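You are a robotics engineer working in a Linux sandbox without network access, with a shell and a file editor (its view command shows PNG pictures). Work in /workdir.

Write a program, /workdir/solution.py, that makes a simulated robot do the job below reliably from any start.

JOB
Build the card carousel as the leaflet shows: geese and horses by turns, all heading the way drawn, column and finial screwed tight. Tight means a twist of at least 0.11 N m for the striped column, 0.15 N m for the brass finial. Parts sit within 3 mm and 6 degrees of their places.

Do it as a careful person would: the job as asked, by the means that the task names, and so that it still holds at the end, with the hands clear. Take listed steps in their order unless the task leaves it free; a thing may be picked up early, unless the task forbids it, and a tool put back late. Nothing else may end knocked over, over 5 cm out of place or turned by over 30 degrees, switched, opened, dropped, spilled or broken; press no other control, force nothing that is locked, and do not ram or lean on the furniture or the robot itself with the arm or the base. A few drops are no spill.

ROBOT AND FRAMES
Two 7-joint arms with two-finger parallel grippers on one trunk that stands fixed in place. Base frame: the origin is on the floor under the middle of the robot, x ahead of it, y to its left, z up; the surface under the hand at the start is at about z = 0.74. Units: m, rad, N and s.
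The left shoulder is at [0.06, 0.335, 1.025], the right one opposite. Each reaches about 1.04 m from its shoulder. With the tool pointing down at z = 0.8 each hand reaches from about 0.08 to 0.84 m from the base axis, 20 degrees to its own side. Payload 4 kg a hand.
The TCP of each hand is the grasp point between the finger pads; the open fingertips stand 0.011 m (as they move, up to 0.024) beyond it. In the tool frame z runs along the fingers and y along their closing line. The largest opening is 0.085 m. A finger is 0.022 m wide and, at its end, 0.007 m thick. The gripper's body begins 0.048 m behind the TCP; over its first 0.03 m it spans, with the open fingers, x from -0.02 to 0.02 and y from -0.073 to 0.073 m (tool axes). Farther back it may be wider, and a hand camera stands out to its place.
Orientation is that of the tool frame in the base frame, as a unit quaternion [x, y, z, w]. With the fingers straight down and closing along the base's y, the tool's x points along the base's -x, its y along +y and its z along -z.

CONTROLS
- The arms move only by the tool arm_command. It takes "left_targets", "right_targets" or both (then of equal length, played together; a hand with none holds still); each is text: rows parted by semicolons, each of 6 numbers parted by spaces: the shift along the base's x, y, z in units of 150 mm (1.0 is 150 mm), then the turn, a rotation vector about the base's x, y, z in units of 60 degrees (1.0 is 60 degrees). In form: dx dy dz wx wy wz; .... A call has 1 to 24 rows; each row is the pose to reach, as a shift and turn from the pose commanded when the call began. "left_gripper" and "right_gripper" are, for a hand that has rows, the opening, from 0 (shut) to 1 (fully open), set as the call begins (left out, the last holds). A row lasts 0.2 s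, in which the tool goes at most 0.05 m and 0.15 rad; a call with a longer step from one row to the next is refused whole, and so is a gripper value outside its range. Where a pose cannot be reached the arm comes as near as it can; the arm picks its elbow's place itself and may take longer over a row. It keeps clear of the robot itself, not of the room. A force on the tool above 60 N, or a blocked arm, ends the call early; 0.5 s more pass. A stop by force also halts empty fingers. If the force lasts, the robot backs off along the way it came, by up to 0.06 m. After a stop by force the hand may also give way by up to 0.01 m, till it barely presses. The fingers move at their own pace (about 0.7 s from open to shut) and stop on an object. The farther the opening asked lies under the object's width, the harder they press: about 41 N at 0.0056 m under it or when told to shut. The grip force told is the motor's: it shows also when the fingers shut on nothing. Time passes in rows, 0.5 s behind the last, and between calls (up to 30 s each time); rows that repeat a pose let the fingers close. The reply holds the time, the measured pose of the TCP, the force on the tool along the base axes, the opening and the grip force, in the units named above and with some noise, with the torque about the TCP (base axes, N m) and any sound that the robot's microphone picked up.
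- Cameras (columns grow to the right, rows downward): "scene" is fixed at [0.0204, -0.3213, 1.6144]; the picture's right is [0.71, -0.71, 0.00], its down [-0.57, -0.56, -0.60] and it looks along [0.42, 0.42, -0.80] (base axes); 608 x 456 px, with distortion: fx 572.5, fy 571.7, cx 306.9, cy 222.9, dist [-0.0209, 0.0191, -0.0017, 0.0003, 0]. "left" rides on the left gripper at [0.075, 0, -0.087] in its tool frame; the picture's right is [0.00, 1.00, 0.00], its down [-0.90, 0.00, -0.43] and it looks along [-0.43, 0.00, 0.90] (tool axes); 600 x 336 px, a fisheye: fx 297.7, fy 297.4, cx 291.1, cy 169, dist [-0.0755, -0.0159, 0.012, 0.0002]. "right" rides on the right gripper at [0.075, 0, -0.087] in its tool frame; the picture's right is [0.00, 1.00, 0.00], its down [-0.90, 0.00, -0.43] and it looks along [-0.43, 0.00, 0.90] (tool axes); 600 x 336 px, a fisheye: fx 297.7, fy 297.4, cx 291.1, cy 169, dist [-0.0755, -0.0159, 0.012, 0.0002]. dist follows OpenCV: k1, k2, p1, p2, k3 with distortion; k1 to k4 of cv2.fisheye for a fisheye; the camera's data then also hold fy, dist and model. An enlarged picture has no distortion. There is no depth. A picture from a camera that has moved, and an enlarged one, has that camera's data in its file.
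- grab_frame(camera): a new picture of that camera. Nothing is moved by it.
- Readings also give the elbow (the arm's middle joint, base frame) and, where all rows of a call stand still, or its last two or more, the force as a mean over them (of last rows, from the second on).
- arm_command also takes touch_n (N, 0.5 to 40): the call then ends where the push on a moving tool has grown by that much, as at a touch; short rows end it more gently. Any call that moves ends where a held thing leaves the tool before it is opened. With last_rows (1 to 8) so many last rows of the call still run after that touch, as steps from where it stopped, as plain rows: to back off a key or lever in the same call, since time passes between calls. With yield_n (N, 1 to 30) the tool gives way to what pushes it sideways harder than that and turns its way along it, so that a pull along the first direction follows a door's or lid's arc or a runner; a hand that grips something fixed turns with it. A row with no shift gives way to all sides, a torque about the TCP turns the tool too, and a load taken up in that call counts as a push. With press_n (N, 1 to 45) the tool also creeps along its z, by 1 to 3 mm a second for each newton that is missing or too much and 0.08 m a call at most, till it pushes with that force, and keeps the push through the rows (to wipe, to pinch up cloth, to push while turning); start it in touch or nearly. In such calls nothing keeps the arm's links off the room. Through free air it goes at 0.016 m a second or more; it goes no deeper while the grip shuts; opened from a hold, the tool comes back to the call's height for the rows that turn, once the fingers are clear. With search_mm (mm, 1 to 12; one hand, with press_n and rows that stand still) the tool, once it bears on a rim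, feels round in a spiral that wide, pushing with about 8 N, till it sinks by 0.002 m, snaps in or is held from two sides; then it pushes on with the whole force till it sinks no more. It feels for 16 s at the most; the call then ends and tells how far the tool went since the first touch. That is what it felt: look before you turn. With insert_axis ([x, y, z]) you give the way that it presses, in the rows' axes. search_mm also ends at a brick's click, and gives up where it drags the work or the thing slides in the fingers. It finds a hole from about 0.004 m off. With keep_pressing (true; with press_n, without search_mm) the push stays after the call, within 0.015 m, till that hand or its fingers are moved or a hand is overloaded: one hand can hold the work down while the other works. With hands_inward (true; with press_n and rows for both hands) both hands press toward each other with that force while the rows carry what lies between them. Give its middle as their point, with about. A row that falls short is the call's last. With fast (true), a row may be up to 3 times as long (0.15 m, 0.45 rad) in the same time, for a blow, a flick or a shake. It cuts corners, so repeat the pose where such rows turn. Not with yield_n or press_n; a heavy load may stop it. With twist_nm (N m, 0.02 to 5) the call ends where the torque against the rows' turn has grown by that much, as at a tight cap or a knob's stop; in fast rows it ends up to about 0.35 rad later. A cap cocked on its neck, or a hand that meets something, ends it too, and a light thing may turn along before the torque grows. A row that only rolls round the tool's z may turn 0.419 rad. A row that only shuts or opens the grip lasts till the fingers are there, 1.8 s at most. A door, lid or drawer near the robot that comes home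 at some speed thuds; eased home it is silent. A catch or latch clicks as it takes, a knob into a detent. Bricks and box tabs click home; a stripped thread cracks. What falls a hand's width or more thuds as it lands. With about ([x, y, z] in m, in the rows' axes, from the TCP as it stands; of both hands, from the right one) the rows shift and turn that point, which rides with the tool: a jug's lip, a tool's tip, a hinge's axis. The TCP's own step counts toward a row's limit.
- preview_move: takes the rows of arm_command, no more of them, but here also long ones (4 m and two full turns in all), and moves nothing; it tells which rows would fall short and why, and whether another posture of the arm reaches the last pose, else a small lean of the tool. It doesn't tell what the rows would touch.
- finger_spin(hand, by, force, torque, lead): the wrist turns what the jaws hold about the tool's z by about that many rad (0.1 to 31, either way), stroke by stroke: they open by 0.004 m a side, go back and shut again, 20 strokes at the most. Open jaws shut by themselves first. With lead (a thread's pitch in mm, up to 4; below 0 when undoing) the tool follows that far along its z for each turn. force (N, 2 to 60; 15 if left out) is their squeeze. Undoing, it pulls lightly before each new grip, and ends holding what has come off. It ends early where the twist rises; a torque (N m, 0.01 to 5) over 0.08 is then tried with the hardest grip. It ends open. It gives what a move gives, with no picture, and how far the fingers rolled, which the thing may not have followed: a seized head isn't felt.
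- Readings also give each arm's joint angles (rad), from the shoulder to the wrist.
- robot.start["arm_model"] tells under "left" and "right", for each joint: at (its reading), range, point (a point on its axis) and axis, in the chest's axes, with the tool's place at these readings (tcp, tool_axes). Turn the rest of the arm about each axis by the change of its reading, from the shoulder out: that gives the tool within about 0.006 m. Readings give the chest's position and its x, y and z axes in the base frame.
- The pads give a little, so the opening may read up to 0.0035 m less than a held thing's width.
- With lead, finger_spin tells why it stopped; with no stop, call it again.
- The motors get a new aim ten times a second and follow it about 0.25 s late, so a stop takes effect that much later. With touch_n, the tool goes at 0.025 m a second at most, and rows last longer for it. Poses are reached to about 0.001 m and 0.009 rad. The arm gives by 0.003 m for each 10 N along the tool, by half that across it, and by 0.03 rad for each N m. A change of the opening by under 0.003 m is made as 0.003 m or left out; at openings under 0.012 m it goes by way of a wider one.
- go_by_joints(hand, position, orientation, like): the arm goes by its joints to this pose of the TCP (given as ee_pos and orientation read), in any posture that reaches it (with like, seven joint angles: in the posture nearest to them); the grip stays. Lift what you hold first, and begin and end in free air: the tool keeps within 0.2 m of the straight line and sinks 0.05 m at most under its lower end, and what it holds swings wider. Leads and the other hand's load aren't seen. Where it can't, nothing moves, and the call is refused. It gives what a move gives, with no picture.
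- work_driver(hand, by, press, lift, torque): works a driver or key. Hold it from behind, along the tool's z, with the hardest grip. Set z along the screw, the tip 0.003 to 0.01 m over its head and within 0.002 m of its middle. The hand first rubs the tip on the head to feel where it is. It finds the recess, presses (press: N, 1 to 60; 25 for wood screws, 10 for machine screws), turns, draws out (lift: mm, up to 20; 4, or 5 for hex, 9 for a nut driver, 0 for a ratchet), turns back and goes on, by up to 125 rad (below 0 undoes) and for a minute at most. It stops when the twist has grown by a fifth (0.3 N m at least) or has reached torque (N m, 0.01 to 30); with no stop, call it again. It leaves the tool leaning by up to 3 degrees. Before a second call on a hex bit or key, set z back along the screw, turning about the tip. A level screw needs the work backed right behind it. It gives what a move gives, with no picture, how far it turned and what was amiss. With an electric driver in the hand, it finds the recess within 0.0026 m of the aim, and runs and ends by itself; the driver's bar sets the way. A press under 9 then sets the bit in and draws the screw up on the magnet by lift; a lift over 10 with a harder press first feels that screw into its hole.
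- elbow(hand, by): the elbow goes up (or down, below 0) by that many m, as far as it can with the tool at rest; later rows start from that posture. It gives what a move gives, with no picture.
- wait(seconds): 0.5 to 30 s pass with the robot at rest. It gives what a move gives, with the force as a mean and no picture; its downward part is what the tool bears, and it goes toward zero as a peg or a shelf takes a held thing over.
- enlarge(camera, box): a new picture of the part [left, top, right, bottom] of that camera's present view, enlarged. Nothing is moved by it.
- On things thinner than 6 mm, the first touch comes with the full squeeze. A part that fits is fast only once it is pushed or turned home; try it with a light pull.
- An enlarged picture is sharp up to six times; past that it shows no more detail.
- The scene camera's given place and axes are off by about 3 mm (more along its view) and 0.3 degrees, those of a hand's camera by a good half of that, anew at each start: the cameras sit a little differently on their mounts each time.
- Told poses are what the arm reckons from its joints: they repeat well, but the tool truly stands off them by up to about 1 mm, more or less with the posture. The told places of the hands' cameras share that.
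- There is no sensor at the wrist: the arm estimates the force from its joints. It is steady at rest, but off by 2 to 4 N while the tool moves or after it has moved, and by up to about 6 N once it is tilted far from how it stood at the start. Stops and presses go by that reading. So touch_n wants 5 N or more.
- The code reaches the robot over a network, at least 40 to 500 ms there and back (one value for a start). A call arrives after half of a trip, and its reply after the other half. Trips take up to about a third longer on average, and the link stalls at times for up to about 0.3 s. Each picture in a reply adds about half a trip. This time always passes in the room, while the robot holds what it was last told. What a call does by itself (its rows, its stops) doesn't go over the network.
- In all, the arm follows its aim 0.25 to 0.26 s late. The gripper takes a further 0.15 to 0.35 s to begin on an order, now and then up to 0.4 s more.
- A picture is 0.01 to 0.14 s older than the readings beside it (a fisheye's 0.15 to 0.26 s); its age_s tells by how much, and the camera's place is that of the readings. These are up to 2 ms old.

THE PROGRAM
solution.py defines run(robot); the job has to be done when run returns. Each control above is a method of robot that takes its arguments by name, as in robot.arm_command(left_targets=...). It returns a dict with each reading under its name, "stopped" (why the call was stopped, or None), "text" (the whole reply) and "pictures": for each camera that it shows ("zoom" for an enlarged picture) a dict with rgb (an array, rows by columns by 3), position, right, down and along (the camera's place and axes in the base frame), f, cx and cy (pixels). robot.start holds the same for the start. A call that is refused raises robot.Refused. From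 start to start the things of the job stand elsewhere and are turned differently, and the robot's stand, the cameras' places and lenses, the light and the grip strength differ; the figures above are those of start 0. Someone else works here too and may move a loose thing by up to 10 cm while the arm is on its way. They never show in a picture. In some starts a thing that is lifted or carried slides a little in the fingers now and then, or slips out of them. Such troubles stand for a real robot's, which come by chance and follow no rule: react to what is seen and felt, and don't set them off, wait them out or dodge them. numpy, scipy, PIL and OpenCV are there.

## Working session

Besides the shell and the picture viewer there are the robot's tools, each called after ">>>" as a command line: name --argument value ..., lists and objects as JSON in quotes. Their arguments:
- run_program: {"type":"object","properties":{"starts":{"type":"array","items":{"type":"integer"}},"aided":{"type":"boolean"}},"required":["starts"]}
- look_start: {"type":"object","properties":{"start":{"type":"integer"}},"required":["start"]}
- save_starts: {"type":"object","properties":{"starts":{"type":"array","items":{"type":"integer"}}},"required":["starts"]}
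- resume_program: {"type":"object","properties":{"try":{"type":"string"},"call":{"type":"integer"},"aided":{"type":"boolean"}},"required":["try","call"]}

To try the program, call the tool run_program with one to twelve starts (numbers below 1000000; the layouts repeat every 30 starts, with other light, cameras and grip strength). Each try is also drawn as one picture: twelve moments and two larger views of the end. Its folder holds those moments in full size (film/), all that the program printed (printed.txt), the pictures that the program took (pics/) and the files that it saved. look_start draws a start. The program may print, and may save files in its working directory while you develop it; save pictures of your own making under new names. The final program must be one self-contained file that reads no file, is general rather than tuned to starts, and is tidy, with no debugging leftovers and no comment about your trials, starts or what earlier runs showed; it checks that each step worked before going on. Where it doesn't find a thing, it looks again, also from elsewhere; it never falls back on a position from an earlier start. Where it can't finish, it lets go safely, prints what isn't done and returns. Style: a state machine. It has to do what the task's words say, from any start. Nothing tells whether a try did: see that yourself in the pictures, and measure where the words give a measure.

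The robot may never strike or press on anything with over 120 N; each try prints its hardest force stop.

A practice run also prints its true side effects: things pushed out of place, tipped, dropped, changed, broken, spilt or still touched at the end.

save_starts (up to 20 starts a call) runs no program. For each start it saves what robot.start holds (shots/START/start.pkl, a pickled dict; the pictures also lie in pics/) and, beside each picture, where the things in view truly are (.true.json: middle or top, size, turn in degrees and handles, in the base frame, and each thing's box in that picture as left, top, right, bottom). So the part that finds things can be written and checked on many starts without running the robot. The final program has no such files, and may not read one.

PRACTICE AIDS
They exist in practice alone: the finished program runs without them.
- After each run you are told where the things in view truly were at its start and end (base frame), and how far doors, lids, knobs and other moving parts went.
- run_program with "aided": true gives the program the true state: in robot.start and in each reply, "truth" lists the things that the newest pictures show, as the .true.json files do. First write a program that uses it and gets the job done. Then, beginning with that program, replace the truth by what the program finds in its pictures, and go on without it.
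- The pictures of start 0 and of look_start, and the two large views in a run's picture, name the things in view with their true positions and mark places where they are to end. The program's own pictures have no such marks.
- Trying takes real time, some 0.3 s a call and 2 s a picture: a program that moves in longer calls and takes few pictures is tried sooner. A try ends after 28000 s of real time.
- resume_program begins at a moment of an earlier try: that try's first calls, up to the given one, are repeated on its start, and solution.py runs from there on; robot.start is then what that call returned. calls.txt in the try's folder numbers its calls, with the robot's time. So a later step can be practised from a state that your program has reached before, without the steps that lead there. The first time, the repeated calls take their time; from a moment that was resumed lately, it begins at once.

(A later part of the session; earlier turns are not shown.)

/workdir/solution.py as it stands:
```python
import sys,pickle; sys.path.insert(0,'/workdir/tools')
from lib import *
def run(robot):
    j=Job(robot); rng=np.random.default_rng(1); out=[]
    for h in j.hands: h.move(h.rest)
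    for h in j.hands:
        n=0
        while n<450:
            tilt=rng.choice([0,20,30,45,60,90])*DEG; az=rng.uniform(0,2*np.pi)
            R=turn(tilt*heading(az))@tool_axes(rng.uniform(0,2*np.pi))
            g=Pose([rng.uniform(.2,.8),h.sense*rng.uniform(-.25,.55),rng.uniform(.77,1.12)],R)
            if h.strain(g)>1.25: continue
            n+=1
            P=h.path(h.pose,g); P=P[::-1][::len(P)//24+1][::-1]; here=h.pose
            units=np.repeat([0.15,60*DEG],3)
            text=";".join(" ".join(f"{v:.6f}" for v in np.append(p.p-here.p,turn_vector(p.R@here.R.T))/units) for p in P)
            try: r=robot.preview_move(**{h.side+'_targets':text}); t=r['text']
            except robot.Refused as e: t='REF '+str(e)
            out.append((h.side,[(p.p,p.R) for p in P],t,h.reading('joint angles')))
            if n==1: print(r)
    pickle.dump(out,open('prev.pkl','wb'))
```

```bash
cd /workdir; cat src/50_job.py; cat tools/devhook.py
```

```text
# ---------------------------------------------------------------- the job

class State(Enum):
    SURVEY = auto()
    CALIBRATE = auto()
    PICK = auto()
    RELAY = auto()
    MOUNT = auto()
    SCREW = auto()
    CHECK = auto()
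    RECOVER = auto()
    FINISH = auto()
    DONE = auto()


SURVEY_STATIONS = [(0.42, 0.17, 0), (0.42, 0.17, -25), (0.58, 0.17, -30), (0.50, 0.36, -25)]  # x, |y|, tilt
PROBES = millimetres((0, 0), (0, 0), (1.8, 0), (-1.8, 0), (0, 1.3), (0, -1.3), (3.5, 0), (-3.5, 0))
HOVER = 25 * MM
STROKE, SNUG, PRESS = 190 * DEG, 8 * DEG, 6.0
TROUBLES_PER_STEP = 6


class Job:
    def __init__(self, robot):
        self.link = Link(robot)
        self.hands = [Hand(self.link, side) for side in ("left", "right")]
        self.room = Room()
        self.planner = Planner(self.room)
        self.calibrated = False
        self.surveys = 0
        self.views = []   # of the last survey, each with the hand that took it
        self.step = 0
        self.part = None  # the part of this step, once it is chosen
        self.load = None
        self.troubles = Counter()
        self.state = State.SURVEY

    def run(self):
        while self.state is not State.DONE:
            try:
                self.state = getattr(self, self.state.name.lower())()
            except Trouble as trouble:
                print(f"{self.state.name}, step {self.step + 1}: {trouble}")
                self.troubles[self.step] += 1
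                self.state = State.RECOVER if self.troubles[self.step] < TROUBLES_PER_STEP else State.FINISH

    # ------------------------------------------------------------ states

    def survey(self):
        """Looks over the whole table."""
        self.views = self.overlook()
        self.read_views()
        return State.CALIBRATE if not self.calibrated else self.pending()

    def calibrate(self):
        """Looks at the base from all sides, to learn how each camera sits on its hand."""
        base = self.room.parts[0]
        for hand in self.hands:
            views, poses = [], []
            around = bearing(base.pose.p - SHOULDER[hand.side]) + hand.sense * degrees(40, 321, 56)
            for yaw, tilts in zip(around, 3 * [(0, -15), (25, 12, 0)]):
                choice = self.planner.viewpoint([hand], base.pose.point(BASE_HEIGHT * EZ), 0.05,
                                                yaws=yaw + degrees(-20, 21, 10), tilts=tilts)
                if choice:
                    self.travel(hand, choice[2])
                    views.append(hand.look(base.pose.point(BASE_HEIGHT * EZ), BASE_RADIUS + 12 * MM))
                    pose = slide(views[-1], base_shape, [base.pose], MM, millimetres((9, 0, 0), (0, 9, 0), (0, 0, 3)))
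                    poses.append(fit(views[-1], base_shape, pose, [3 * MM] * 3 + [0.3 * DEG] * 2 + [0])[0])
            if len(views) < 3:
                raise Trouble(f"the {hand.side} hand cannot look at the base from enough sides")
            self.room.move_carousel(Pose(at_height(hand.calibrate(views, base_shape, poses, MAT_Z).p, 0)))
        self.calibrated = True
        self.room.mat, self.room.holders = None, []
        self.read_views()
        return State.PICK

    def pick(self):
        """Finds the next part, and takes it with a grip that also suits its seat."""
        kind = STEPS[self.step]
        seen = [part for part in self.room.loose(kind) if part.pose]
        if not seen:
            raise Trouble(f"no loose {kind.name} is in sight")
        part = self.part = min(seen, key=lambda part: level_distance(part.pose.p, self.room.carousel.p))
        self.observe(part)
        direct = not part.lying and self.planner.transfer(self.hands, part, self.room.seats(kind))
        plan = direct or self.planner.transfer(self.hands, part, self.planner.way_stations(self.hands, part))
        if not plan:
            raise Trouble(f"no hand can get at the {kind.name}")
        _, hand, grip = plan
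        self.reach_for(hand, part, grip)
        self.take_hold(hand, grip)
        self.load = Load(hand, part, grip, part.pose)
        self.load.place_at(part.pose.shifted(self.centring(hand, part)))
        self.rise(hand, HOVER, 4 * MM)
        return State.MOUNT if direct else State.RELAY

    def relay(self):
        """Sets the part down on the mat so that the next grip is a better one."""
        self.set_down(self.choose_place(self.planner.way_stations(self.hands, self.part)))
        return State.PICK

    def mount(self):
        """Puts the part in the hand onto the carousel."""
        hand, part, kind, room = self.load.hand, self.part, self.part.kind, self.room
        seat = room.carousel.inverse() @ self.choose_place(room.seats(kind))
        mouth, rest = (Pose(at_height(seat.p, z), seat.R) for z in (kind.mouth, kind.seat + kind.thread))
        self.sight(mouth)
        self.travel(hand, room.carousel @ mouth.shifted(HOVER * EZ) @ self.load.grip.tool)
        for along, across in PROBES:
            self.measure_foot(mouth) if kind.foot else self.measure_load()
            self.line_up(room.carousel @ mouth @ Pose([along, across, 0]))
            foot = self.lower_to(rest.p[2], kind in FIGURES)
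            if foot.p[2] < (kind.mouth + rest.p[2]) / 2:
                room.add_to_carousel(part, room.carousel @ rest)
                self.let_go()
                return State.SCREW if kind.twist else State.CHECK
            # The foot bears on the rim, which tells its true height.
            self.load.place_at(Pose(at_height(foot.p, kind.mouth), foot.R))
            self.rise(hand, HOVER, 4 * MM)
        raise Trouble(f"the {kind.name} does not go into its seat")

    def screw(self):
        """Turns the part clockwise, stroke by stroke, until it is tight."""
        part, kind = self.part, self.part.kind

        def effort(hand, grip):
            stroke = [(part.pose @ grip.tool).turned(-angle * EZ, part.pose.p) for angle in np.linspace(0, STROKE + SNUG, 9)]
            return hand.effort(Pose.stack(stroke + [stroke[0].shifted(0.08 * EZ)])).max()

        choice = cheapest([(0.0, hand, grip) for hand in self.hands for grip in kind.grips], effort)
        if not choice:
            raise Trouble(f"no hand can turn the {kind.name}")
        _, hand, grip = choice
        self.reach_for(hand, part, grip)
        start, twists = part.pose @ grip.tool, [0.0]
        for _ in range(16):
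            twists.append(self.stroke(hand, grip, running_free=twists[-1] < 0.07))
            if twists[-1] > 2 * kind.twist + 0.05 or min(twists[-2:]) > kind.twist + 0.02:
                part.pose = Pose(at_height(part.pose.p, kind.seat), part.pose.R)
                self.clear_of(hand, part)
                return State.CHECK
            hand.roll((start.yaw - hand.pose.yaw + 10 * DEG) % (2 * np.pi) - 10 * DEG, 0.4)
            hand.move(start)
        raise Trouble(f"the {kind.name} does not get tight")

    def check(self):
        """Looks whether the part sits in its place."""
        part, kind = self.part, self.part.kind
        hand = self.go_and_see(part)
        self.locate_carousel(hand.look(at_height(self.room.carousel.p, self.room.widest().seat + 10 * MM), CANOPY_RADIUS + 15 * MM))
        due = part.pose
        view = hand.look(part.middle, kind.size + 8 * MM)
        leans = [due.turned(a * due.R[:, 0], due.point(5 * MM * EZ)) for a in degrees(-4, 5, 1)] if kind.foot else [due]
        pose = slide(view, kind.shape, leans, 0.5 * MM, (2 * MM * EX, 2 * MM * EY))
        pose, support = fit(view, kind.shape, pose, [MM, MM, 0, DEG, DEG, 2 * DEG if kind.period else 0])
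        if support < 0.35 or np.linalg.norm(pose.p - due.p) > 3 * MM or pose.lean > 6 * DEG:
            raise Trouble(f"the {kind.name} does not sit in its place")
        self.step, self.part = self.step + 1, None
        return State.PICK if self.step < len(STEPS) else State.FINISH

    def recover(self):
        """Frees the hands and looks at everything anew."""
        if self.load and not self.holds(self.load.hand, self.load.grip):
            self.load = None
        for hand in self.hands:
            if not (self.load and self.load.hand is hand) and hand.pose.p[2] < 1.0:
                hand.grip(max(hand.width, STEPS[self.step].grips[0].opening))
            self.rise(hand, min(0.1, 1.05 - hand.pose.p[2]))
        return State.SURVEY

    def finish(self):
        """Gives back what is still held, clears the hands and tells what is not done."""
        for action in (lambda: self.load and self.set_down(self.load.source), *(lambda h=h: self.park(h) for h in self.hands)):
            try:
                action()
            except Trouble as trouble:
                print(f"while clearing the hands: {trouble}")
        undone = [kind.name for kind in STEPS[self.step:]]
        print("Not done: " + ", ".join(undone) if undone else "The carousel is built.")
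        return State.DONE

    def pending(self):
        """The state in which the present step goes on."""
        if self.load:
            return State.RELAY if self.load.source.lean > 45 * DEG else State.MOUNT
        if self.part and self.part.mounted:
            return State.SCREW if self.part.kind.twist else State.CHECK
        return State.PICK

    # ------------------------------------------------------------ moving

    def park(self, hand):
        if np.linalg.norm(hand.pose.p - hand.rest.p) > 10 * MM:
            for pose in self.planner.route(hand, self.load, hand.rest):
                hand.move(pose)

    def travel(self, hand, goal):
        self.park(self.hands[hand is self.hands[0]])
        for pose in self.planner.route(hand, self.load, goal):
            hand.move(pose)

    @staticmethod
    def rise(hand, height, step=0.02):
        stopped = height > 0 and hand.shift(height * EZ, step)
        if stopped:
            raise Trouble(f"the {hand.side} hand was stopped on its way up: {stopped}")

    def clear_of(self, hand, part):
        self.rise(hand, part.top + HOVER - hand.pose.point(hand_surface(hand.width))[:, 2].min(), 0.012)

    def reach_for(self, hand, part, grip):
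        """Brings the open fingers round the part, after a last look from above."""
        lowest = (part.pose @ grip.tool).point(np.concatenate(finger_surfaces(grip.opening)))[:, 2].min()
        self.travel(hand, (part.pose @ grip.tool).shifted((part.top + HOVER - lowest) * EZ))
        hand.grip(grip.opening)
        self.measure(hand.look(part.middle, part.kind.size + 12 * MM), part, [part.pose], 5 * MM, bool(part.kind.foot))
        goal = part.pose @ grip.tool
        hand.move(goal.shifted((part.top + 6 * MM - lowest) * EZ))
        if hand.shift(goal.p - hand.pose.p, 4 * MM, touch_n=10):
            raise Trouble(f"the fingers met something on their way down to the {part.kind.name}")

    @staticmethod
    def holds(hand, grip):
        return max(grip.width - 4 * MM, 1.5 * MM) < hand.width < grip.width + 3 * MM

    def take_hold(self, hand, grip):
        hand.grip(0.0)
        if not self.holds(hand, grip):
            raise Trouble(f"the fingers did not close on the {self.part.kind.name}")

    @staticmethod
    def centring(hand, part):
        """How the fingers shift a part as they draw it into their middle."""
        closing = hand.pose.R[:, 1]
        return dot(hand.pose.p - part.middle, closing) * closing

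    def choose_place(self, places):
        choice = places and self.planner.place(self.load.hand, self.part, self.load.grip, places)
        if not choice:
            raise Trouble(f"the hand can reach no place for the {self.part.kind.name}")
        return choice[1]

    def line_up(self, mouth):
        """Brings the load's foot down to just above this pose, correcting its way as it goes."""
        hand = self.load.hand
        for _ in range(7):
            foot = self.load.pose(hand.glance().tool)
            off, height = at_height(mouth.p - foot.p, 0), foot.p[2] - mouth.p[2]
            if height < 4.5 * MM and np.linalg.norm(off) < 0.6 * MM:
                return
            askew = turn_vector(mouth.R @ foot.R.T)
            askew = askew if np.linalg.norm(askew) > 0.7 * DEG else np.zeros(3)
            move = off + ((2.5 if 4.5 * MM < height < 12 * MM else 8) * MM - height) * EZ
            row = np.append(move - np.cross(askew, foot.p - hand.pose.p), askew)
            if hand.send([row * k / 4 for k in (1, 2, 3, 4, 4)], touch_n=9):
                return

    def lower_to(self, z, lightly=False):
        """Lowers the load's foot to this height, or until it bears on something; returns the load's pose.

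        Lightly, it ends a hair above that height: a push off the axis would rock the deck.
        """
        aim = z + (0.6 if lightly else -4) * MM
        for force in (6, 8):
            self.load.hand.shift((aim - self.load.pose().p[2]) * EZ, 1.3 * MM, touch_n=force)
            if not self.holds(self.load.hand, self.load.grip):
                raise Trouble(f"the {self.part.kind.name} has left the fingers")
            if self.load.pose().p[2] < z + 2 * MM:
                break
        return self.load.pose()

    def stroke(self, hand, grip, running_free):
        """Grips, turns clockwise and lets go; returns the twist that the fingers bore at the end.

        Pressing down keeps the base from turning along. A stop by twist turns the hand back a little,
        so a short slow turn follows it. A part that no longer runs free gets only that short turn.
        """
        self.take_hold(hand, grip)
        if not running_free or hand.roll(-STROKE, 0.16, press_n=PRESS, twist_nm=0.25):
            hand.roll(-SNUG, 0.04, press_n=PRESS)
        loaded = hand.reading("ft_torque")[2]
        hand.grip(grip.opening)
        return loaded - hand.reading("ft_torque")[2]

    def let_go(self):
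        load, self.load = self.load, None
        load.hand.grip(load.grip.opening)
        self.clear_of(load.hand, load.part)

    def set_down(self, place):
        hand = self.load.hand
        self.travel(hand, place.shifted(HOVER * EZ) @ self.load.grip.tool)
        self.measure_load()
        hand.move(place.shifted(8 * MM * EZ) @ self.load.grip.tool)
        self.lower_to(place.p[2])
        self.load.part.pose = place
        self.let_go()

    # ------------------------------------------------------------ looking

    def overlook(self):
        """Whole pictures of the table from the free hands; each survey takes them from other places."""
        free = [hand for hand in self.hands if not (self.load and self.load.hand is hand)]
        elsewhere = 0.04 * min(self.surveys, 1) * heading(2.4 * self.surveys)
        self.surveys += 1
        views = []
        for hand in free:
            hand.grip(FULL_OPENING)
            sides = (hand.sense,) if len(free) == 2 else (hand.sense, -0.5 * hand.sense)
            for x, y, tilt in [(x, side * y, tilt) for side in sides for x, y, tilt in SURVEY_STATIONS]:
                poses = [Pose(elsewhere + [x, y, 1.12], tool_axes(np.pi + a, tilt * DEG)) @ Pose(-CAMERA.p)
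                         for a in degrees(-60, 61, 15)]
                choice = cheapest([(0.01 * abs(k - 4) ** 2, pose) for k, pose in enumerate(poses)], hand.effort)
                if choice:
                    self.travel(hand, choice[1])
                    views.append((hand, hand.glance()))
        return views

    def read_views(self):
        casts = {hand: colour_cast([view for other, view in self.views if other is hand]) for hand in dict(self.views)}
        for hand, view in self.views:
            view.set_mount(hand.mount_error)
        survey = Survey([view for _, view in self.views], [casts[hand] for hand, _ in self.views])
        self.room.read(survey, self.load and self.load.part)

    def go_and_see(self, part):
        """Brings a hand to where it has a good view of the part."""
        choice = self.planner.viewpoint(self.hands, part.middle, part.kind.size, part)
        if not choice:
            raise Trouble(f"no hand can look at the {part.kind.name}")
        _, hand, pose = choice
        self.travel(hand, pose)
        return hand

    def observe(self, part):
        """Measures a part that the survey has spotted."""
        kind, middle = part.kind, at_height(part.middle, 0)
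        view = self.go_and_see(part).look(part.middle, kind.size + 20 * MM)
        attitudes = kind.lying(1.5 * DEG, (MAT_Z, (MAT_Z + TABLE_Z) / 2, TABLE_Z)) if part.lying else kind.standing(kind.period / 45 or 1)
        self.measure(view, part, [pose.shifted(middle) for pose in attitudes], 10 * MM)

    def measure(self, view, part, guesses, span, edge_on=False):
        """Fits a part to the picture, within the span about one of the guesses.

        Of a flat part that is seen edge on, only the place and heading of its plane are measured.
        """
        kind = part.kind
        spans = [span * part.pose.R[:, 1]] if edge_on else [span * EX, span * EY]
        pose = slide(view, kind.shape, guesses, span / 7, spans)
        if kind.period:
            turns = [pose.spun(a) for a in degrees(-6, 7, 1.5)]
            pose = slide(view, kind.shape, turns, 0.4 * MM, [1.6 * MM * unit(way) for way in spans])
        if edge_on:
            frame, freedom = pose, [0, 3 * MM, 0, 0.5 * DEG, 0, 2 * DEG]
        elif part.lying:
            frame = Pose(pose.point(kind.middle)).spun(bearing(pose.R[:, 2]))
            freedom = [3 * MM] * 3 + [0, 4 * DEG, 4 * DEG]
        else:
            lean = 1.5 * DEG if kind is FLAG else 0.0
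            frame, freedom = Pose(pose.p), [3 * MM, 3 * MM, 0, lean, lean, 4 * DEG if kind.period else 0]
        pose, support = fit(view, kind.shape, pose, freedom, frame)
        if support < 0.45:
            raise Trouble(f"the {kind.name} is not where it was seen")
        part.pose = pose

    def locate_carousel(self, view):
        """Measures where the carousel stands and how its deck is turned."""
        shape, pose = self.room.carousel_shape(), self.room.carousel
        slots_shown = self.room.widest() is DECK
        pose = slide(view, shape, [pose], MM, (9 * MM * EX, 9 * MM * EY))
        if slots_shown:
            pose = slide(view, shape, [pose.spun(a) for a in degrees(-29, 30, 1)], MM, (MM * EX, MM * EY))
        pose, support = fit(view, shape, pose, [2 * MM, 2 * MM, 0, 0, 0, 2 * DEG if slots_shown else 0])
        if support < 0.25:
            raise Trouble("the carousel is not where it was seen")
        self.room.move_carousel(pose)

    def sight(self, mouth):
        """Looks past the load at the carousel; mouth is where the load must go in, in the carousel's frame."""
        hand, kind, room = self.load.hand, self.part.kind, self.room
        centre = at_height(room.carousel.p, kind.mouth)
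        choice = self.planner.sighting(self.load, (room.carousel @ mouth @ self.load.grip.tool).R, centre)
        if not choice:
            raise Trouble(f"the carousel cannot be seen past the {kind.name}")
        self.travel(hand, choice[1])
        self.locate_carousel(self.look_past_load(centre, CANOPY_RADIUS + 15 * MM))
        if kind not in FIGURES:
            self.measure_mouth(self.look_past_load(room.carousel.point(mouth.p), 20 * MM), mouth)

    def look_past_load(self, point, radius):
        view = self.load.hand.look(point, radius)
        view.blind(self.load.pose(view.tool).point(self.part.kind.surface))
        return view

    def measure_mouth(self, view, mouth):
        """Corrects the carousel's place by the shaft's tip, hole or slot that the load must meet."""
        socket, due = self.part.kind.socket, self.room.carousel @ mouth
        guess = slide(view, socket, [due], 0.4 * MM, (1.6 * MM * EX, 1.6 * MM * EY))
        pose, support = fit(view, socket, guess, [MM, MM, 0, 0, 0, 0])
        if support > 0.5:
            self.room.move_carousel(self.room.carousel.shifted(pose.p - due.p))

    def measure_foot(self, mouth):
        """Measures the foot of a slim load and the mouth below it, in one picture."""
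        kind = self.part.kind
        view = self.load.hand.look(self.load.pose().p - 8 * MM * EZ, 25 * MM)
        self.measure_mouth(view, mouth)
        guess = self.load.pose(view.tool)
        along, across = guess.R[:, 0], guess.R[:, 1]
        pose = slide(view, kind.foot, [guess], 0.25 * MM, (12 * MM * along, 2.5 * MM * across), kind.beyond_foot)
        self.fit_load(view, kind.foot, pose, [0.5 * MM, 0.5 * MM, 0, 0, 0, 0], pose)

    def measure_load(self):
        """Measures how the load sits in the fingers."""
        kind = self.part.kind
        view = self.load.hand.look(self.load.pose().point(kind.middle), kind.size + 10 * MM)
        x, _, z = view.tool.R.T
        pose = slide(view, kind.shape, [self.load.pose(view.tool)], MM, (4 * MM * x, 8 * MM * z))
        self.fit_load(view, kind.shape, pose, [3 * MM, 0.4 * MM, MM, 0.3 * DEG, 2 * DEG, 0], view.tool)

    def fit_load(self, view, shape, guess, freedom, frame):
        pose, support = fit(view, shape, guess, freedom, frame)
        if support < 0.3:
            raise Trouble(f"the {self.part.kind.name} is not seen in the fingers")
        self.load.place_at(pose, view.tool)


def run(robot):
    Job(robot).run()
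# development wrapper: logs, overlays, resume.  solution.py = "import devhook; run=devhook.run"
import sys,os,pickle,time,glob,io
sys.path.insert(0,'/workdir/tools')
import lib
from lib import *
np.set_printoptions(precision=1,suppress=True,linewidth=200)
KINDS={k.name:k for k in [BASE]+STEPS}
G=dict(n=0,calls=0,job=None,truth={},t0=time.time(),pics=True,stop=None)
def log(*a):
    with open('log.txt','a') as f: print('[%d %.0fs]'%(G['calls'],time.time()-G['t0']),*a,file=f)
class P(pickle.Pickler):
    def persistent_id(s,o):
        if isinstance(o,Kind): return ('kind',o.name)
        if G['job'] is not None and o is G['job'].link.robot: return ('robot',0)
class U(pickle.Unpickler):
    def persistent_load(s,i): return KINDS[i[1]] if i[0]=='kind' else s.robot
def load(path,robot=None):
    u=U(open(path,'rb')); u.robot=robot; return u.load()
def dump(o,path): P(open(path,'wb')).dump(o)
def draw(v,shape,pose,name):
    im=np.nan_to_num(getattr(v,'raw',v.rgb)).astype(float); im[np.isnan(v.rgb[...,0])]*=[.6,.6,1.5]
    im=(255*(im.clip(0,255)/255)**.75).astype(np.uint8)[...,::-1].copy()
    if shape is not None:
        for u in v.project(seen_outline(shape,pose,v)[:,0]): cv2.circle(im,tuple(int(x) for x in np.round(u*8).clip(-1e5,1e5)),9,(255,0,255),-1,cv2.LINE_AA,3)
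    cv2.imwrite(name+'.jpg',im,[1,88])
def install():
    fit0,call0,view0,slide0=lib.fit,Link.call,View.__init__,lib.slide
    def vinit(s,*a): view0(s,*a); s.raw=s.rgb.astype(np.uint8)
    def slide(view,shape,poses,*a,**k):
        p=slide0(view,shape,poses,*a,**k); G.setdefault('first',min(poses,key=lambda q:turn_between(q,p)+np.linalg.norm(q.p-p.p))); return p
    def fit(view,shape,pose,freedom,frame=None):
        p,s=fit0(view,shape,pose,freedom,frame); G['n']+=1; j=G['job']; who=sys._getframe(1).f_code.co_name.replace('fit_load','load')
        f=G.pop('first',pose)
        kind=STEPS[min(j.step,len(STEPS)-1)].name; name='f%03d_%s_%s'%(G['n'],kind,who)
        log('  ',name,'sup %.2f'%s,'p',p.p*1000,'d',(p.p-f.p)*1000,'loc',(p.p-f.p)@f.R*1000,'rot',turn_vector(p.R@f.R.T)/DEG)
        if G['pics']:
            draw(view,shape,p,name); v=View.__new__(View); v.__dict__.update(view.__dict__); v.nan=np.packbits(np.isnan(v.rgb[...,0])); v.rgb=None; v.raw=cv2.imencode('.png',v.raw)[1]
            pickle.dump((v,f,p),open(name+'.pkl','wb'))
        return p,s
    def call(s,control,**a):
        G['calls']+=1; r=call0(s,control,**a)
        G['last']=r.get('truth') or G.get('last',[])
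        for t in r.get('truth') or []: G['truth'].setdefault(t['name'],[]).append((G['calls'],t))
        side='left' if 'left_targets' in a else 'right' if 'right_targets' in a else None
        opts={k:v for k,v in a.items() if 'targets' not in k}
        extra=[l for l in r['text'].split('\n') if l and not l.startswith(('t:','left_','right_','chest','left joints','right joints'))] if side else []
        if side and (opts or r['stopped'] or extra):
            log('     ',side[0],opts,'p',np.array(r[side+'_ee_pos'])*1000,'F',np.array(r[side+'_ft_force']),'Tz %.2f'%r[side+'_ft_torque'][2],'w %.1f g %.0f'%(r[side+'_width']*1000,r[side+'_grasp_force']),(r['stopped'] or '')[:90],[e[:100] for e in extra if not e.startswith('stopped')] or '',[(t['name'][-6:],t['yaw']) for t in r.get('truth') or [] if t['name'][-4:] in('nial','base','lumn')] if G['job'].state is State.SCREW else '')
        if control=='grab_frame' and G['job'].load:
            j=G['job']; h=j.load.hand; v=View(r['pictures'][a['camera']],h.mount_error)
            log('      glance foot',(j.load.pose(v.tool).p*1000).round(2).tolist())
        return r
    lib.fit,Link.call,View.__init__,lib.slide=fit,call,vinit,slide
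    for st in State:
        if st is State.DONE: continue
        def wrapped(s,f=getattr(Job,st.name.lower()),st=st):
            log('==',st.name,STEPS[min(s.step,len(STEPS)-1)].name,s.step,'t=%.0f'%s.link.readings['t'])
            if st in (State.PICK,State.FINISH) and s.step and G['truth']:
                log('   truth',[(t['name'][9:12],round(t['centre'][2]*1000),t['tilt']) for t in G['last'] if t['name'][9:12] in('goo','hor','dec') and level_distance(t['centre'],s.room.carousel.p)<.07])
            if G['stop'] and G['stop'](s): return State.DONE
            views=s.__dict__.get('views'); s.views=None if s.calibrated else views; rd=s.link.readings; s.link.readings=None
            dump(s,'state_%03d.pkl'%G['calls']); s.views=views; s.link.readings=rd
            try: return f(s)
            except Trouble as t: log('!! TROUBLE',t); raise
        setattr(Job,st.name.lower(),wrapped)
    rv=Job.read_views
    def read_views(s):
        if G['pics']: pickle.dump([(h.side,v.raw,{k:x for k,x in v.__dict__.items() if k not in('rgb','raw')}) for h,v in s.views],open('views%d.pkl'%s.surveys,'wb'))
        if s.troubles:
            T={(t['name'],tuple(t['centre'])):t for L in G['truth'].values() for c,t in L if c>G['calls']-26}; pickle.dump(list(T.values()),open('truth%d.pkl'%s.surveys,'wb'))
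            log('   TRUTH',[(t['centre'],t['yaw'],t['tilt']) for t in T.values() if t['name'].endswith(STEPS[s.step].name)])
        rv(s); log('   mat',s.room.mat.p*1000,round(s.room.mat.yaw/DEG),'leaflet',s.room.leaflet.p*1000,round(s.room.leaflet.yaw/DEG),'; '.join('%s %s'%(p.kind.name,(p.middle*1000).round() if p.pose else None) for p in s.room.parts if not p.mounted or p.kind is BASE))
    Job.read_views=read_views
    tr=Planner.transfer
    def transfer(s,hands,part,places):
        r=tr(s,hands,part,places)
        if r: t=part.pose@r[2].tool; log('   plan %.2f w%.0f'%(r[0],r[2].width*1000),r[1].side,'z',t.R[:,2].round(2).tolist(),'x',t.R[:,0].round(2).tolist())
        return r
    Planner.transfer=transfer
install()
def make(robot,state=None):
    G.update(n=0,calls=0,truth={},t0=time.time())
    if state:
        job=load(state,robot); job.link.readings=robot.start; G['calls']=int(state[-7:-4])
    else: job=Job(robot)
    G['job']=job
    if 't' not in robot.start: job.link.call('wait',seconds=0.5)
    return job
def run(robot,state=None): make(robot,state).run()
def unpack(path):
    v,f,p=pickle.load(open(path,'rb')); v.raw=cv2.imdecode(v.raw,1); v.rgb=v.raw.astype(np.float32)
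    v.rgb[np.unpackbits(v.nan)[:v.rgb[...,0].size].reshape(v.rgb.shape[:2])>0]=np.nan; return v,f,p
def skipper(j):
    "stats mode: after a drop of a figure/flag, survey for data, then skip that step"
    if j.state is State.RECOVER and j.load and not j.holds(j.load.hand,j.load.grip):
        log('DROP',j.part.kind.name,'at',j.load.pose().p*1000,'from',j.load.source.p*1000); G['dropped']=j.part
    if j.state is State.PICK and G.get('dropped'):
        p=G.pop('dropped')
        if p.kind.foot:
            loose=j.room.loose(p.kind); j.room.parts.remove(loose[-1]); lib.STEPS.pop(j.step); j.troubles[j.step]=0
    return j.step>=len(STEPS) and j.state is State.PICK
```

```bash
cd /workdir; cat tools/build.sh tools/sol.sh tools/lg.sh tools/st.sh tools/dry.py tools/off.py tools/sv.py tools/tsv.py tools/ed.py tools/tab.py; ls runs | tail -30; du -sh runs; df -h /workdir | tail -1; free -m; nproc
```

```text
#!/bin/bash
# build.sh -> lib.py (all of src/)
cd /workdir; cat src/*.py > tools/lib.py; python3 -c "import sys; sys.path.insert(0,'tools'); import lib"
#!/bin/bash
# sol.sh [state.pkl] [stop expr] [statement on job j]  -> dev stub
cd /workdir; bash tools/build.sh
S=${1:+\'/workdir/runs/$1\'}
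cat > solution.py <<F
import sys; sys.path.insert(0,'/workdir/tools')
import devhook
from lib import *
def run(robot):
    devhook.G['stop']=lambda j: ${2:-sum(j.troubles.values())>0}
    j=devhook.make(robot,${S:-None})
    ${3:-pass}
    j.run()
F
#!/bin/bash
# lg.sh run [from-line] : short log
grep -v "^$" /workdir/runs/$1*/log.txt | sed -e 's/  */ /g; s/\[ /[/g; s/stopped in row/STOP row/; s/_gripper//; s/\([0-9]\.[0-9][0-9][0-9]\)[0-9]*/\1/g' | tail -n +${2:-1} | cut -c1-${3:-200}
#!/bin/bash
# st.sh RUN : one block per start: troubles and last state
cd /workdir/runs
for r in $(ls -d $1* | sort -V); do echo "$r: $(grep '==' $r/log.txt | tail -1) | $(grep ' truth ' $r/log.txt | tail -1 | grep -o ', [0-9]*)' | tr -d ',) ' | tr '\n' ' ')"; grep -E '!!|TRUTH|DROP' $r/log.txt | sed 's/; the commanded.*//; s/stopped in row//; s/  */ /g; s/^/    /' | cut -c1-${2:-200}; done
# planner feasibility on the true layouts
import sys,time,pickle; sys.path.insert(0,'/workdir/tools')
from lib import *
from tab import truth
import glob
def leaflets():
    L={}
    for s in range(30):
        for t in truth(s):
            if 'leaflet' in t['name']: L[s]=t
    for f in glob.glob('runs/01[56]_*/survey.pkl'):
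        for o in pickle.load(open(f,'rb')):
            for t in o['truth']:
                if 'leaflet' in t['name']: L[int(f[-13:-11])%30]=t
    return L
LF=leaflets()
class Robot:
    def __init__(s,n): s.start=pickle.load(open(f'shots/{n}/start.pkl','rb'))
def put(job,h,pose):
    r=job.link.readings; r[h.side+'_ee_pos']=pose.p; r[h.side+'_orientation']=Rotation.from_matrix(pose.R).as_quat()
    q=list(r[h.side+'_joint angles']); q[6]=h.sense*h.posture(pose)[3]; r[h.side+'_joint angles']=q
def setup(n,flip=0):
    job=Job(Robot(n)); room=job.room; T=truth(n); g=lambda w:[t for t in T if t['name'].split()[-1]==w]
    b=g('base')[0]; yaw=(b['yaw']+90)*DEG
    room.mat=Pose(at_height(b['centre'],MAT_Z)-0.055*heading(yaw)).spun(yaw)
    l=LF.get(n,dict(centre=np.array(b['centre'])+[0.28,0,0],yaw=-90)); ly=(l['yaw']+90)*DEG
    room.leaflet=Pose(at_height(l['centre'],TABLE_Z)-0.0975*heading(ly)).spun(ly)
    room.move_carousel(Pose(at_height(b['centre'],0)))
    for kind in dict.fromkeys(STEPS):
        for part,t in zip(room.loose(kind),g(kind.name)):
            part.pose=Pose(at_height(t['centre'],kind.rests[0])).spun(t['yaw']*DEG)
            if kind is FLAG: part.pose=part.pose@Pose(-0.0115*EX)
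            if kind is COLUMN and t['tilt']>45: part.pose=Pose(t['centre']).spun(t['yaw']*DEG+flip*np.pi)@LAID@Pose(-kind.middle)
        if len(g(kind.name))<len(room.loose(kind)): print('missing',kind.name)
    room.holders=[Pose(at_height(p.pose.p,MAT_Z)) for p in room.parts if p.pose and p.kind in (WASHER,GOOSE,HORSE,FLAG)]
    for h in job.hands: put(job,h,h.rest)
    return job
if __name__=='__main__':
  rng=np.random.default_rng(0)
  for n in map(int,sys.argv[1:]) if sys.argv[1:] else range(60):
    job=setup(n%30,n//30); room,pl=job.room,job.planner; out='%2d'%n; t0=time.time()
    for kind in STEPS:
        c=[p for p in room.loose(kind) if p.pose]
        if not c: continue
        part=min(c,key=lambda p:level_distance(p.pose.p,room.carousel.p)); out+=' |'+kind.name[:3]
        for k in range(4):
            vp=pl.viewpoint(job.hands,part.middle,kind.size,part)
            if not vp: out+=' NOVIEW'
            direct=not part.lying and pl.transfer(job.hands,part,room.seats(kind))
            places=room.seats(kind) if direct else pl.way_stations(job.hands,part)
            plan=direct or pl.transfer(job.hands,part,places)
            if not plan: out+=' NOPLAN'; break
            c,h,grip=plan; put(job,h,part.pose@grip.tool); job.link.readings[h.side+'_width']=grip.width
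            place=pl.place(h,part,grip,places)[1]; out+=' %s%.1f'%(h.side[0]+'R'*(kind is COLUMN and grip.width<.01),c)
            if direct:
                ld=Load(h,part,grip,None); s=pl.sighting(ld,(place@grip.tool).R,at_height(room.carousel.p,kind.mouth))
                if not s: out+=' NOSIGHT'
                else:
                    put(job,h,s[1]); goal=(place@grip.tool).shifted((kind.mouth-kind.seat+HOVER)*EZ)
                    e=max(h.strain(p) for p in pl.route(h,ld,goal))
                    if e>1: out+=' HIGH%.2f'%e
            else: out+='^' if place.lean<1 else '_'
            part.pose=place; put(job,h,(place@grip.tool).shifted(0.06*EZ))
            if direct: part.mounted=True; break
        if kind is DECK: room.carousel=room.carousel.spun(rng.uniform(0,1.05))
    print(out,'%.0fs'%(time.time()-t0),flush=True)
# offline helpers without hooks
import sys,glob,pickle,time,os; sys.path.insert(0,'/workdir/tools'); os.chdir('/workdir')
import lib
from lib import *
np.set_printoptions(precision=1,suppress=True,linewidth=200)
KINDS={k.name:k for k in [BASE]+STEPS}
def thaw(v):
    v.raw=cv2.imdecode(v.raw,1); v.rgb=v.raw.astype(np.float32)
    v.rgb[np.unpackbits(v.nan)[:v.rgb[...,0].size].reshape(v.rgb.shape[:2])>0]=np.nan; return v
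def unpack(path):
    v,f,p=pickle.load(open(path,'rb'))[:3]; return ([thaw(x) for x in v] if isinstance(v,list) else thaw(v)),f,p
def overlay(v,shape,*poses):
    im=np.nan_to_num(getattr(v,'raw',v.rgb)).astype(float); im[np.isnan(v.rgb[...,0])]*=[.6,.6,1.5]
    im=(255*(im.clip(0,255)/255)**.75).astype(np.uint8)[...,::-1].copy()
    for pose,c in zip(poses,[(255,0,255),(0,255,255),(255,255,0)]):
        for u in v.project(seen_outline(shape,pose,v)[:,0]): cv2.circle(im,tuple(int(x) for x in np.round(u*8).clip(-1e5,1e5)),10,c,-1,cv2.LINE_AA,3)
    return im
def sheet(ims,cols,size,path='/workdir/out/a.png'):
    ims=[cv2.resize(i,(size,size*i.shape[0]//i.shape[1]),interpolation=cv2.INTER_AREA) for i in ims]; ims+=[np.zeros_like(ims[0])]*(-len(ims)%cols)
    cv2.imwrite(path,np.vstack([np.hstack(ims[k:k+cols]) for k in range(0,len(ims),cols)]))
# load saved survey views
from raw import *
import pickle
def views(path):
    out=[]
    for side,raw,d in pickle.load(open(glob.glob('/workdir/runs/'+path)[0],'rb')):
        v=View.__new__(View); v.__dict__.update(d); v.raw=raw; v.rgb=raw.astype(np.float32); out.append((side,v))
    return out
def survey(path):
    V=views(path); casts={s:colour_cast([v for t,v in V if t==s]) for s in dict(V)}
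    return Survey([v for _,v in V],[casts[s] for s,_ in V])
def crop(v,p,r,size=300,img=None):
    u=v.project(p); h=r*v.f/np.linalg.norm(p-v.eye); a=np.linspace(-h,h,size); x,y=np.meshgrid(u[0]+a,u[1]+a)
    return np.nan_to_num(v.sample(np.stack([x,y],-1),img)).astype(np.float32)
def sets():
    for f in sorted(glob.glob('/workdir/runs/01[56]_*/survey.pkl')):
        yield int(f[-13:-11]),[(o['side'],View(o['pic'],np.zeros(6))) for o in pickle.load(open(f,'rb'))]
    for f in sorted(glob.glob('/workdir/runs/03[34]_*/views1.pkl')):
        try: yield int(f.split('start')[1].split('/')[0]),views(f[14:])
        except EOFError: pass
def mk(V):
    casts={s:colour_cast([v for t,v in V if t==s]) for s in dict(V)}
    return Survey([v for _,v in V],[casts[s] for s,_ in V])
# check survey templates against truth: true merit vs best false
import sys; sys.path.insert(0,'/workdir/tools')
from sv import *
import tab,os
os.chdir('/workdir')
def true_of(n,name): return [t for t in tab.truth(n%30) if t['name'].endswith(name) and t['name'].split()[0] in('carousel','plastic','striped','brass','pennant')]
def one(arg):
    n,V=arg
    S=mk(V); R=Room(); t0=time.time(); R.read(S,None); out='%2d %.1fs'%(n,time.time()-t0)
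    for kind in [BASE]+list(dict.fromkeys(STEPS)):
        T=true_of(n,kind.name)
        found=S.search(kind.patches,kind.standing(10*DEG)+kind.lying(8*DEG),(lambda p:R.may_lie(kind,p)) if kind is not BASE else R.on_mat,len(T)+1)
        good=[(m,min(level_distance(p.point(kind.middle),t['centre']) for t in T)) for m,p in found]
        g=[m for m,d in good if d<.022]; b=[m for m,d in good if d>=.022]
        out+=' | %s %s/%.2f e%.0f'%(kind.name[:3],('%.2f'%min(g) if len(g)>=len(T) else 'MISS'),max(b+[0]),1000*max([d for m,d in good if d<.022]+[0]))
    return out
import time
if __name__=='__main__':
    for a in sets(): print(one(a),flush=True)
def sub(p,*pairs):
    p='/workdir/src/'+p if '/' not in p else p
    s=open(p).read()
    for a,b in zip(pairs[::2],pairs[1::2]):
        assert a in s,(p,a); s=s.replace(a,b)
    open(p,'w').write(s)
import json,pickle,glob,numpy as np,cv2
def truth(s):
    T={}
    L=[]
    for c in ['scene','left','right']:
        for t in json.load(open(f'shots/{s}/pics/000_{c}.true.json'))['things']:
            k=(t['name'],tuple(t['centre']))
            if k not in T: T[k]=t; L.append(t)
    return L
if __name__=='__main__':
  for s in range(30):
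    d=pickle.load(open(f'shots/{s}/start.pkl','rb'))
    print('==',s,d['pictures']['scene']['position'],d['left_ee_pos'],d['right_ee_pos'],d['chest position'])
    L=truth(s)
    print('  '+'; '.join(f"{t['name'].replace('carousel ','')[:12]} {t['centre'][0]:.3f},{t['centre'][1]:.3f},{t['centre'][2]:.3f} y{t['yaw']:.0f}" for t in sorted(L,key=lambda t:t['name']) if any(w in t['name'] for w in ['carousel','striped','finial','washer','pennant'])))
025_start13
026_start13
027_start13
028_start13
029_start13
030_start13
031_start13
032_start13
033_start0
033_start3
033_start7
034_start1
034_start10
034_start11
034_start14
034_start15
034_start2
034_start25
034_start26
034_start28
034_start3
034_start4
034_start8
035_start43
035_start44
035_start45
035_start46
035_start47
035_start48
036_start48
3.0G	runs
/dev/vda        252G  4.5G   77G   6% /
               total        used        free      shared  buff/cache   available
Mem:            3984         309        3717          13         163        3675
Swap:              0           0           0
2
```

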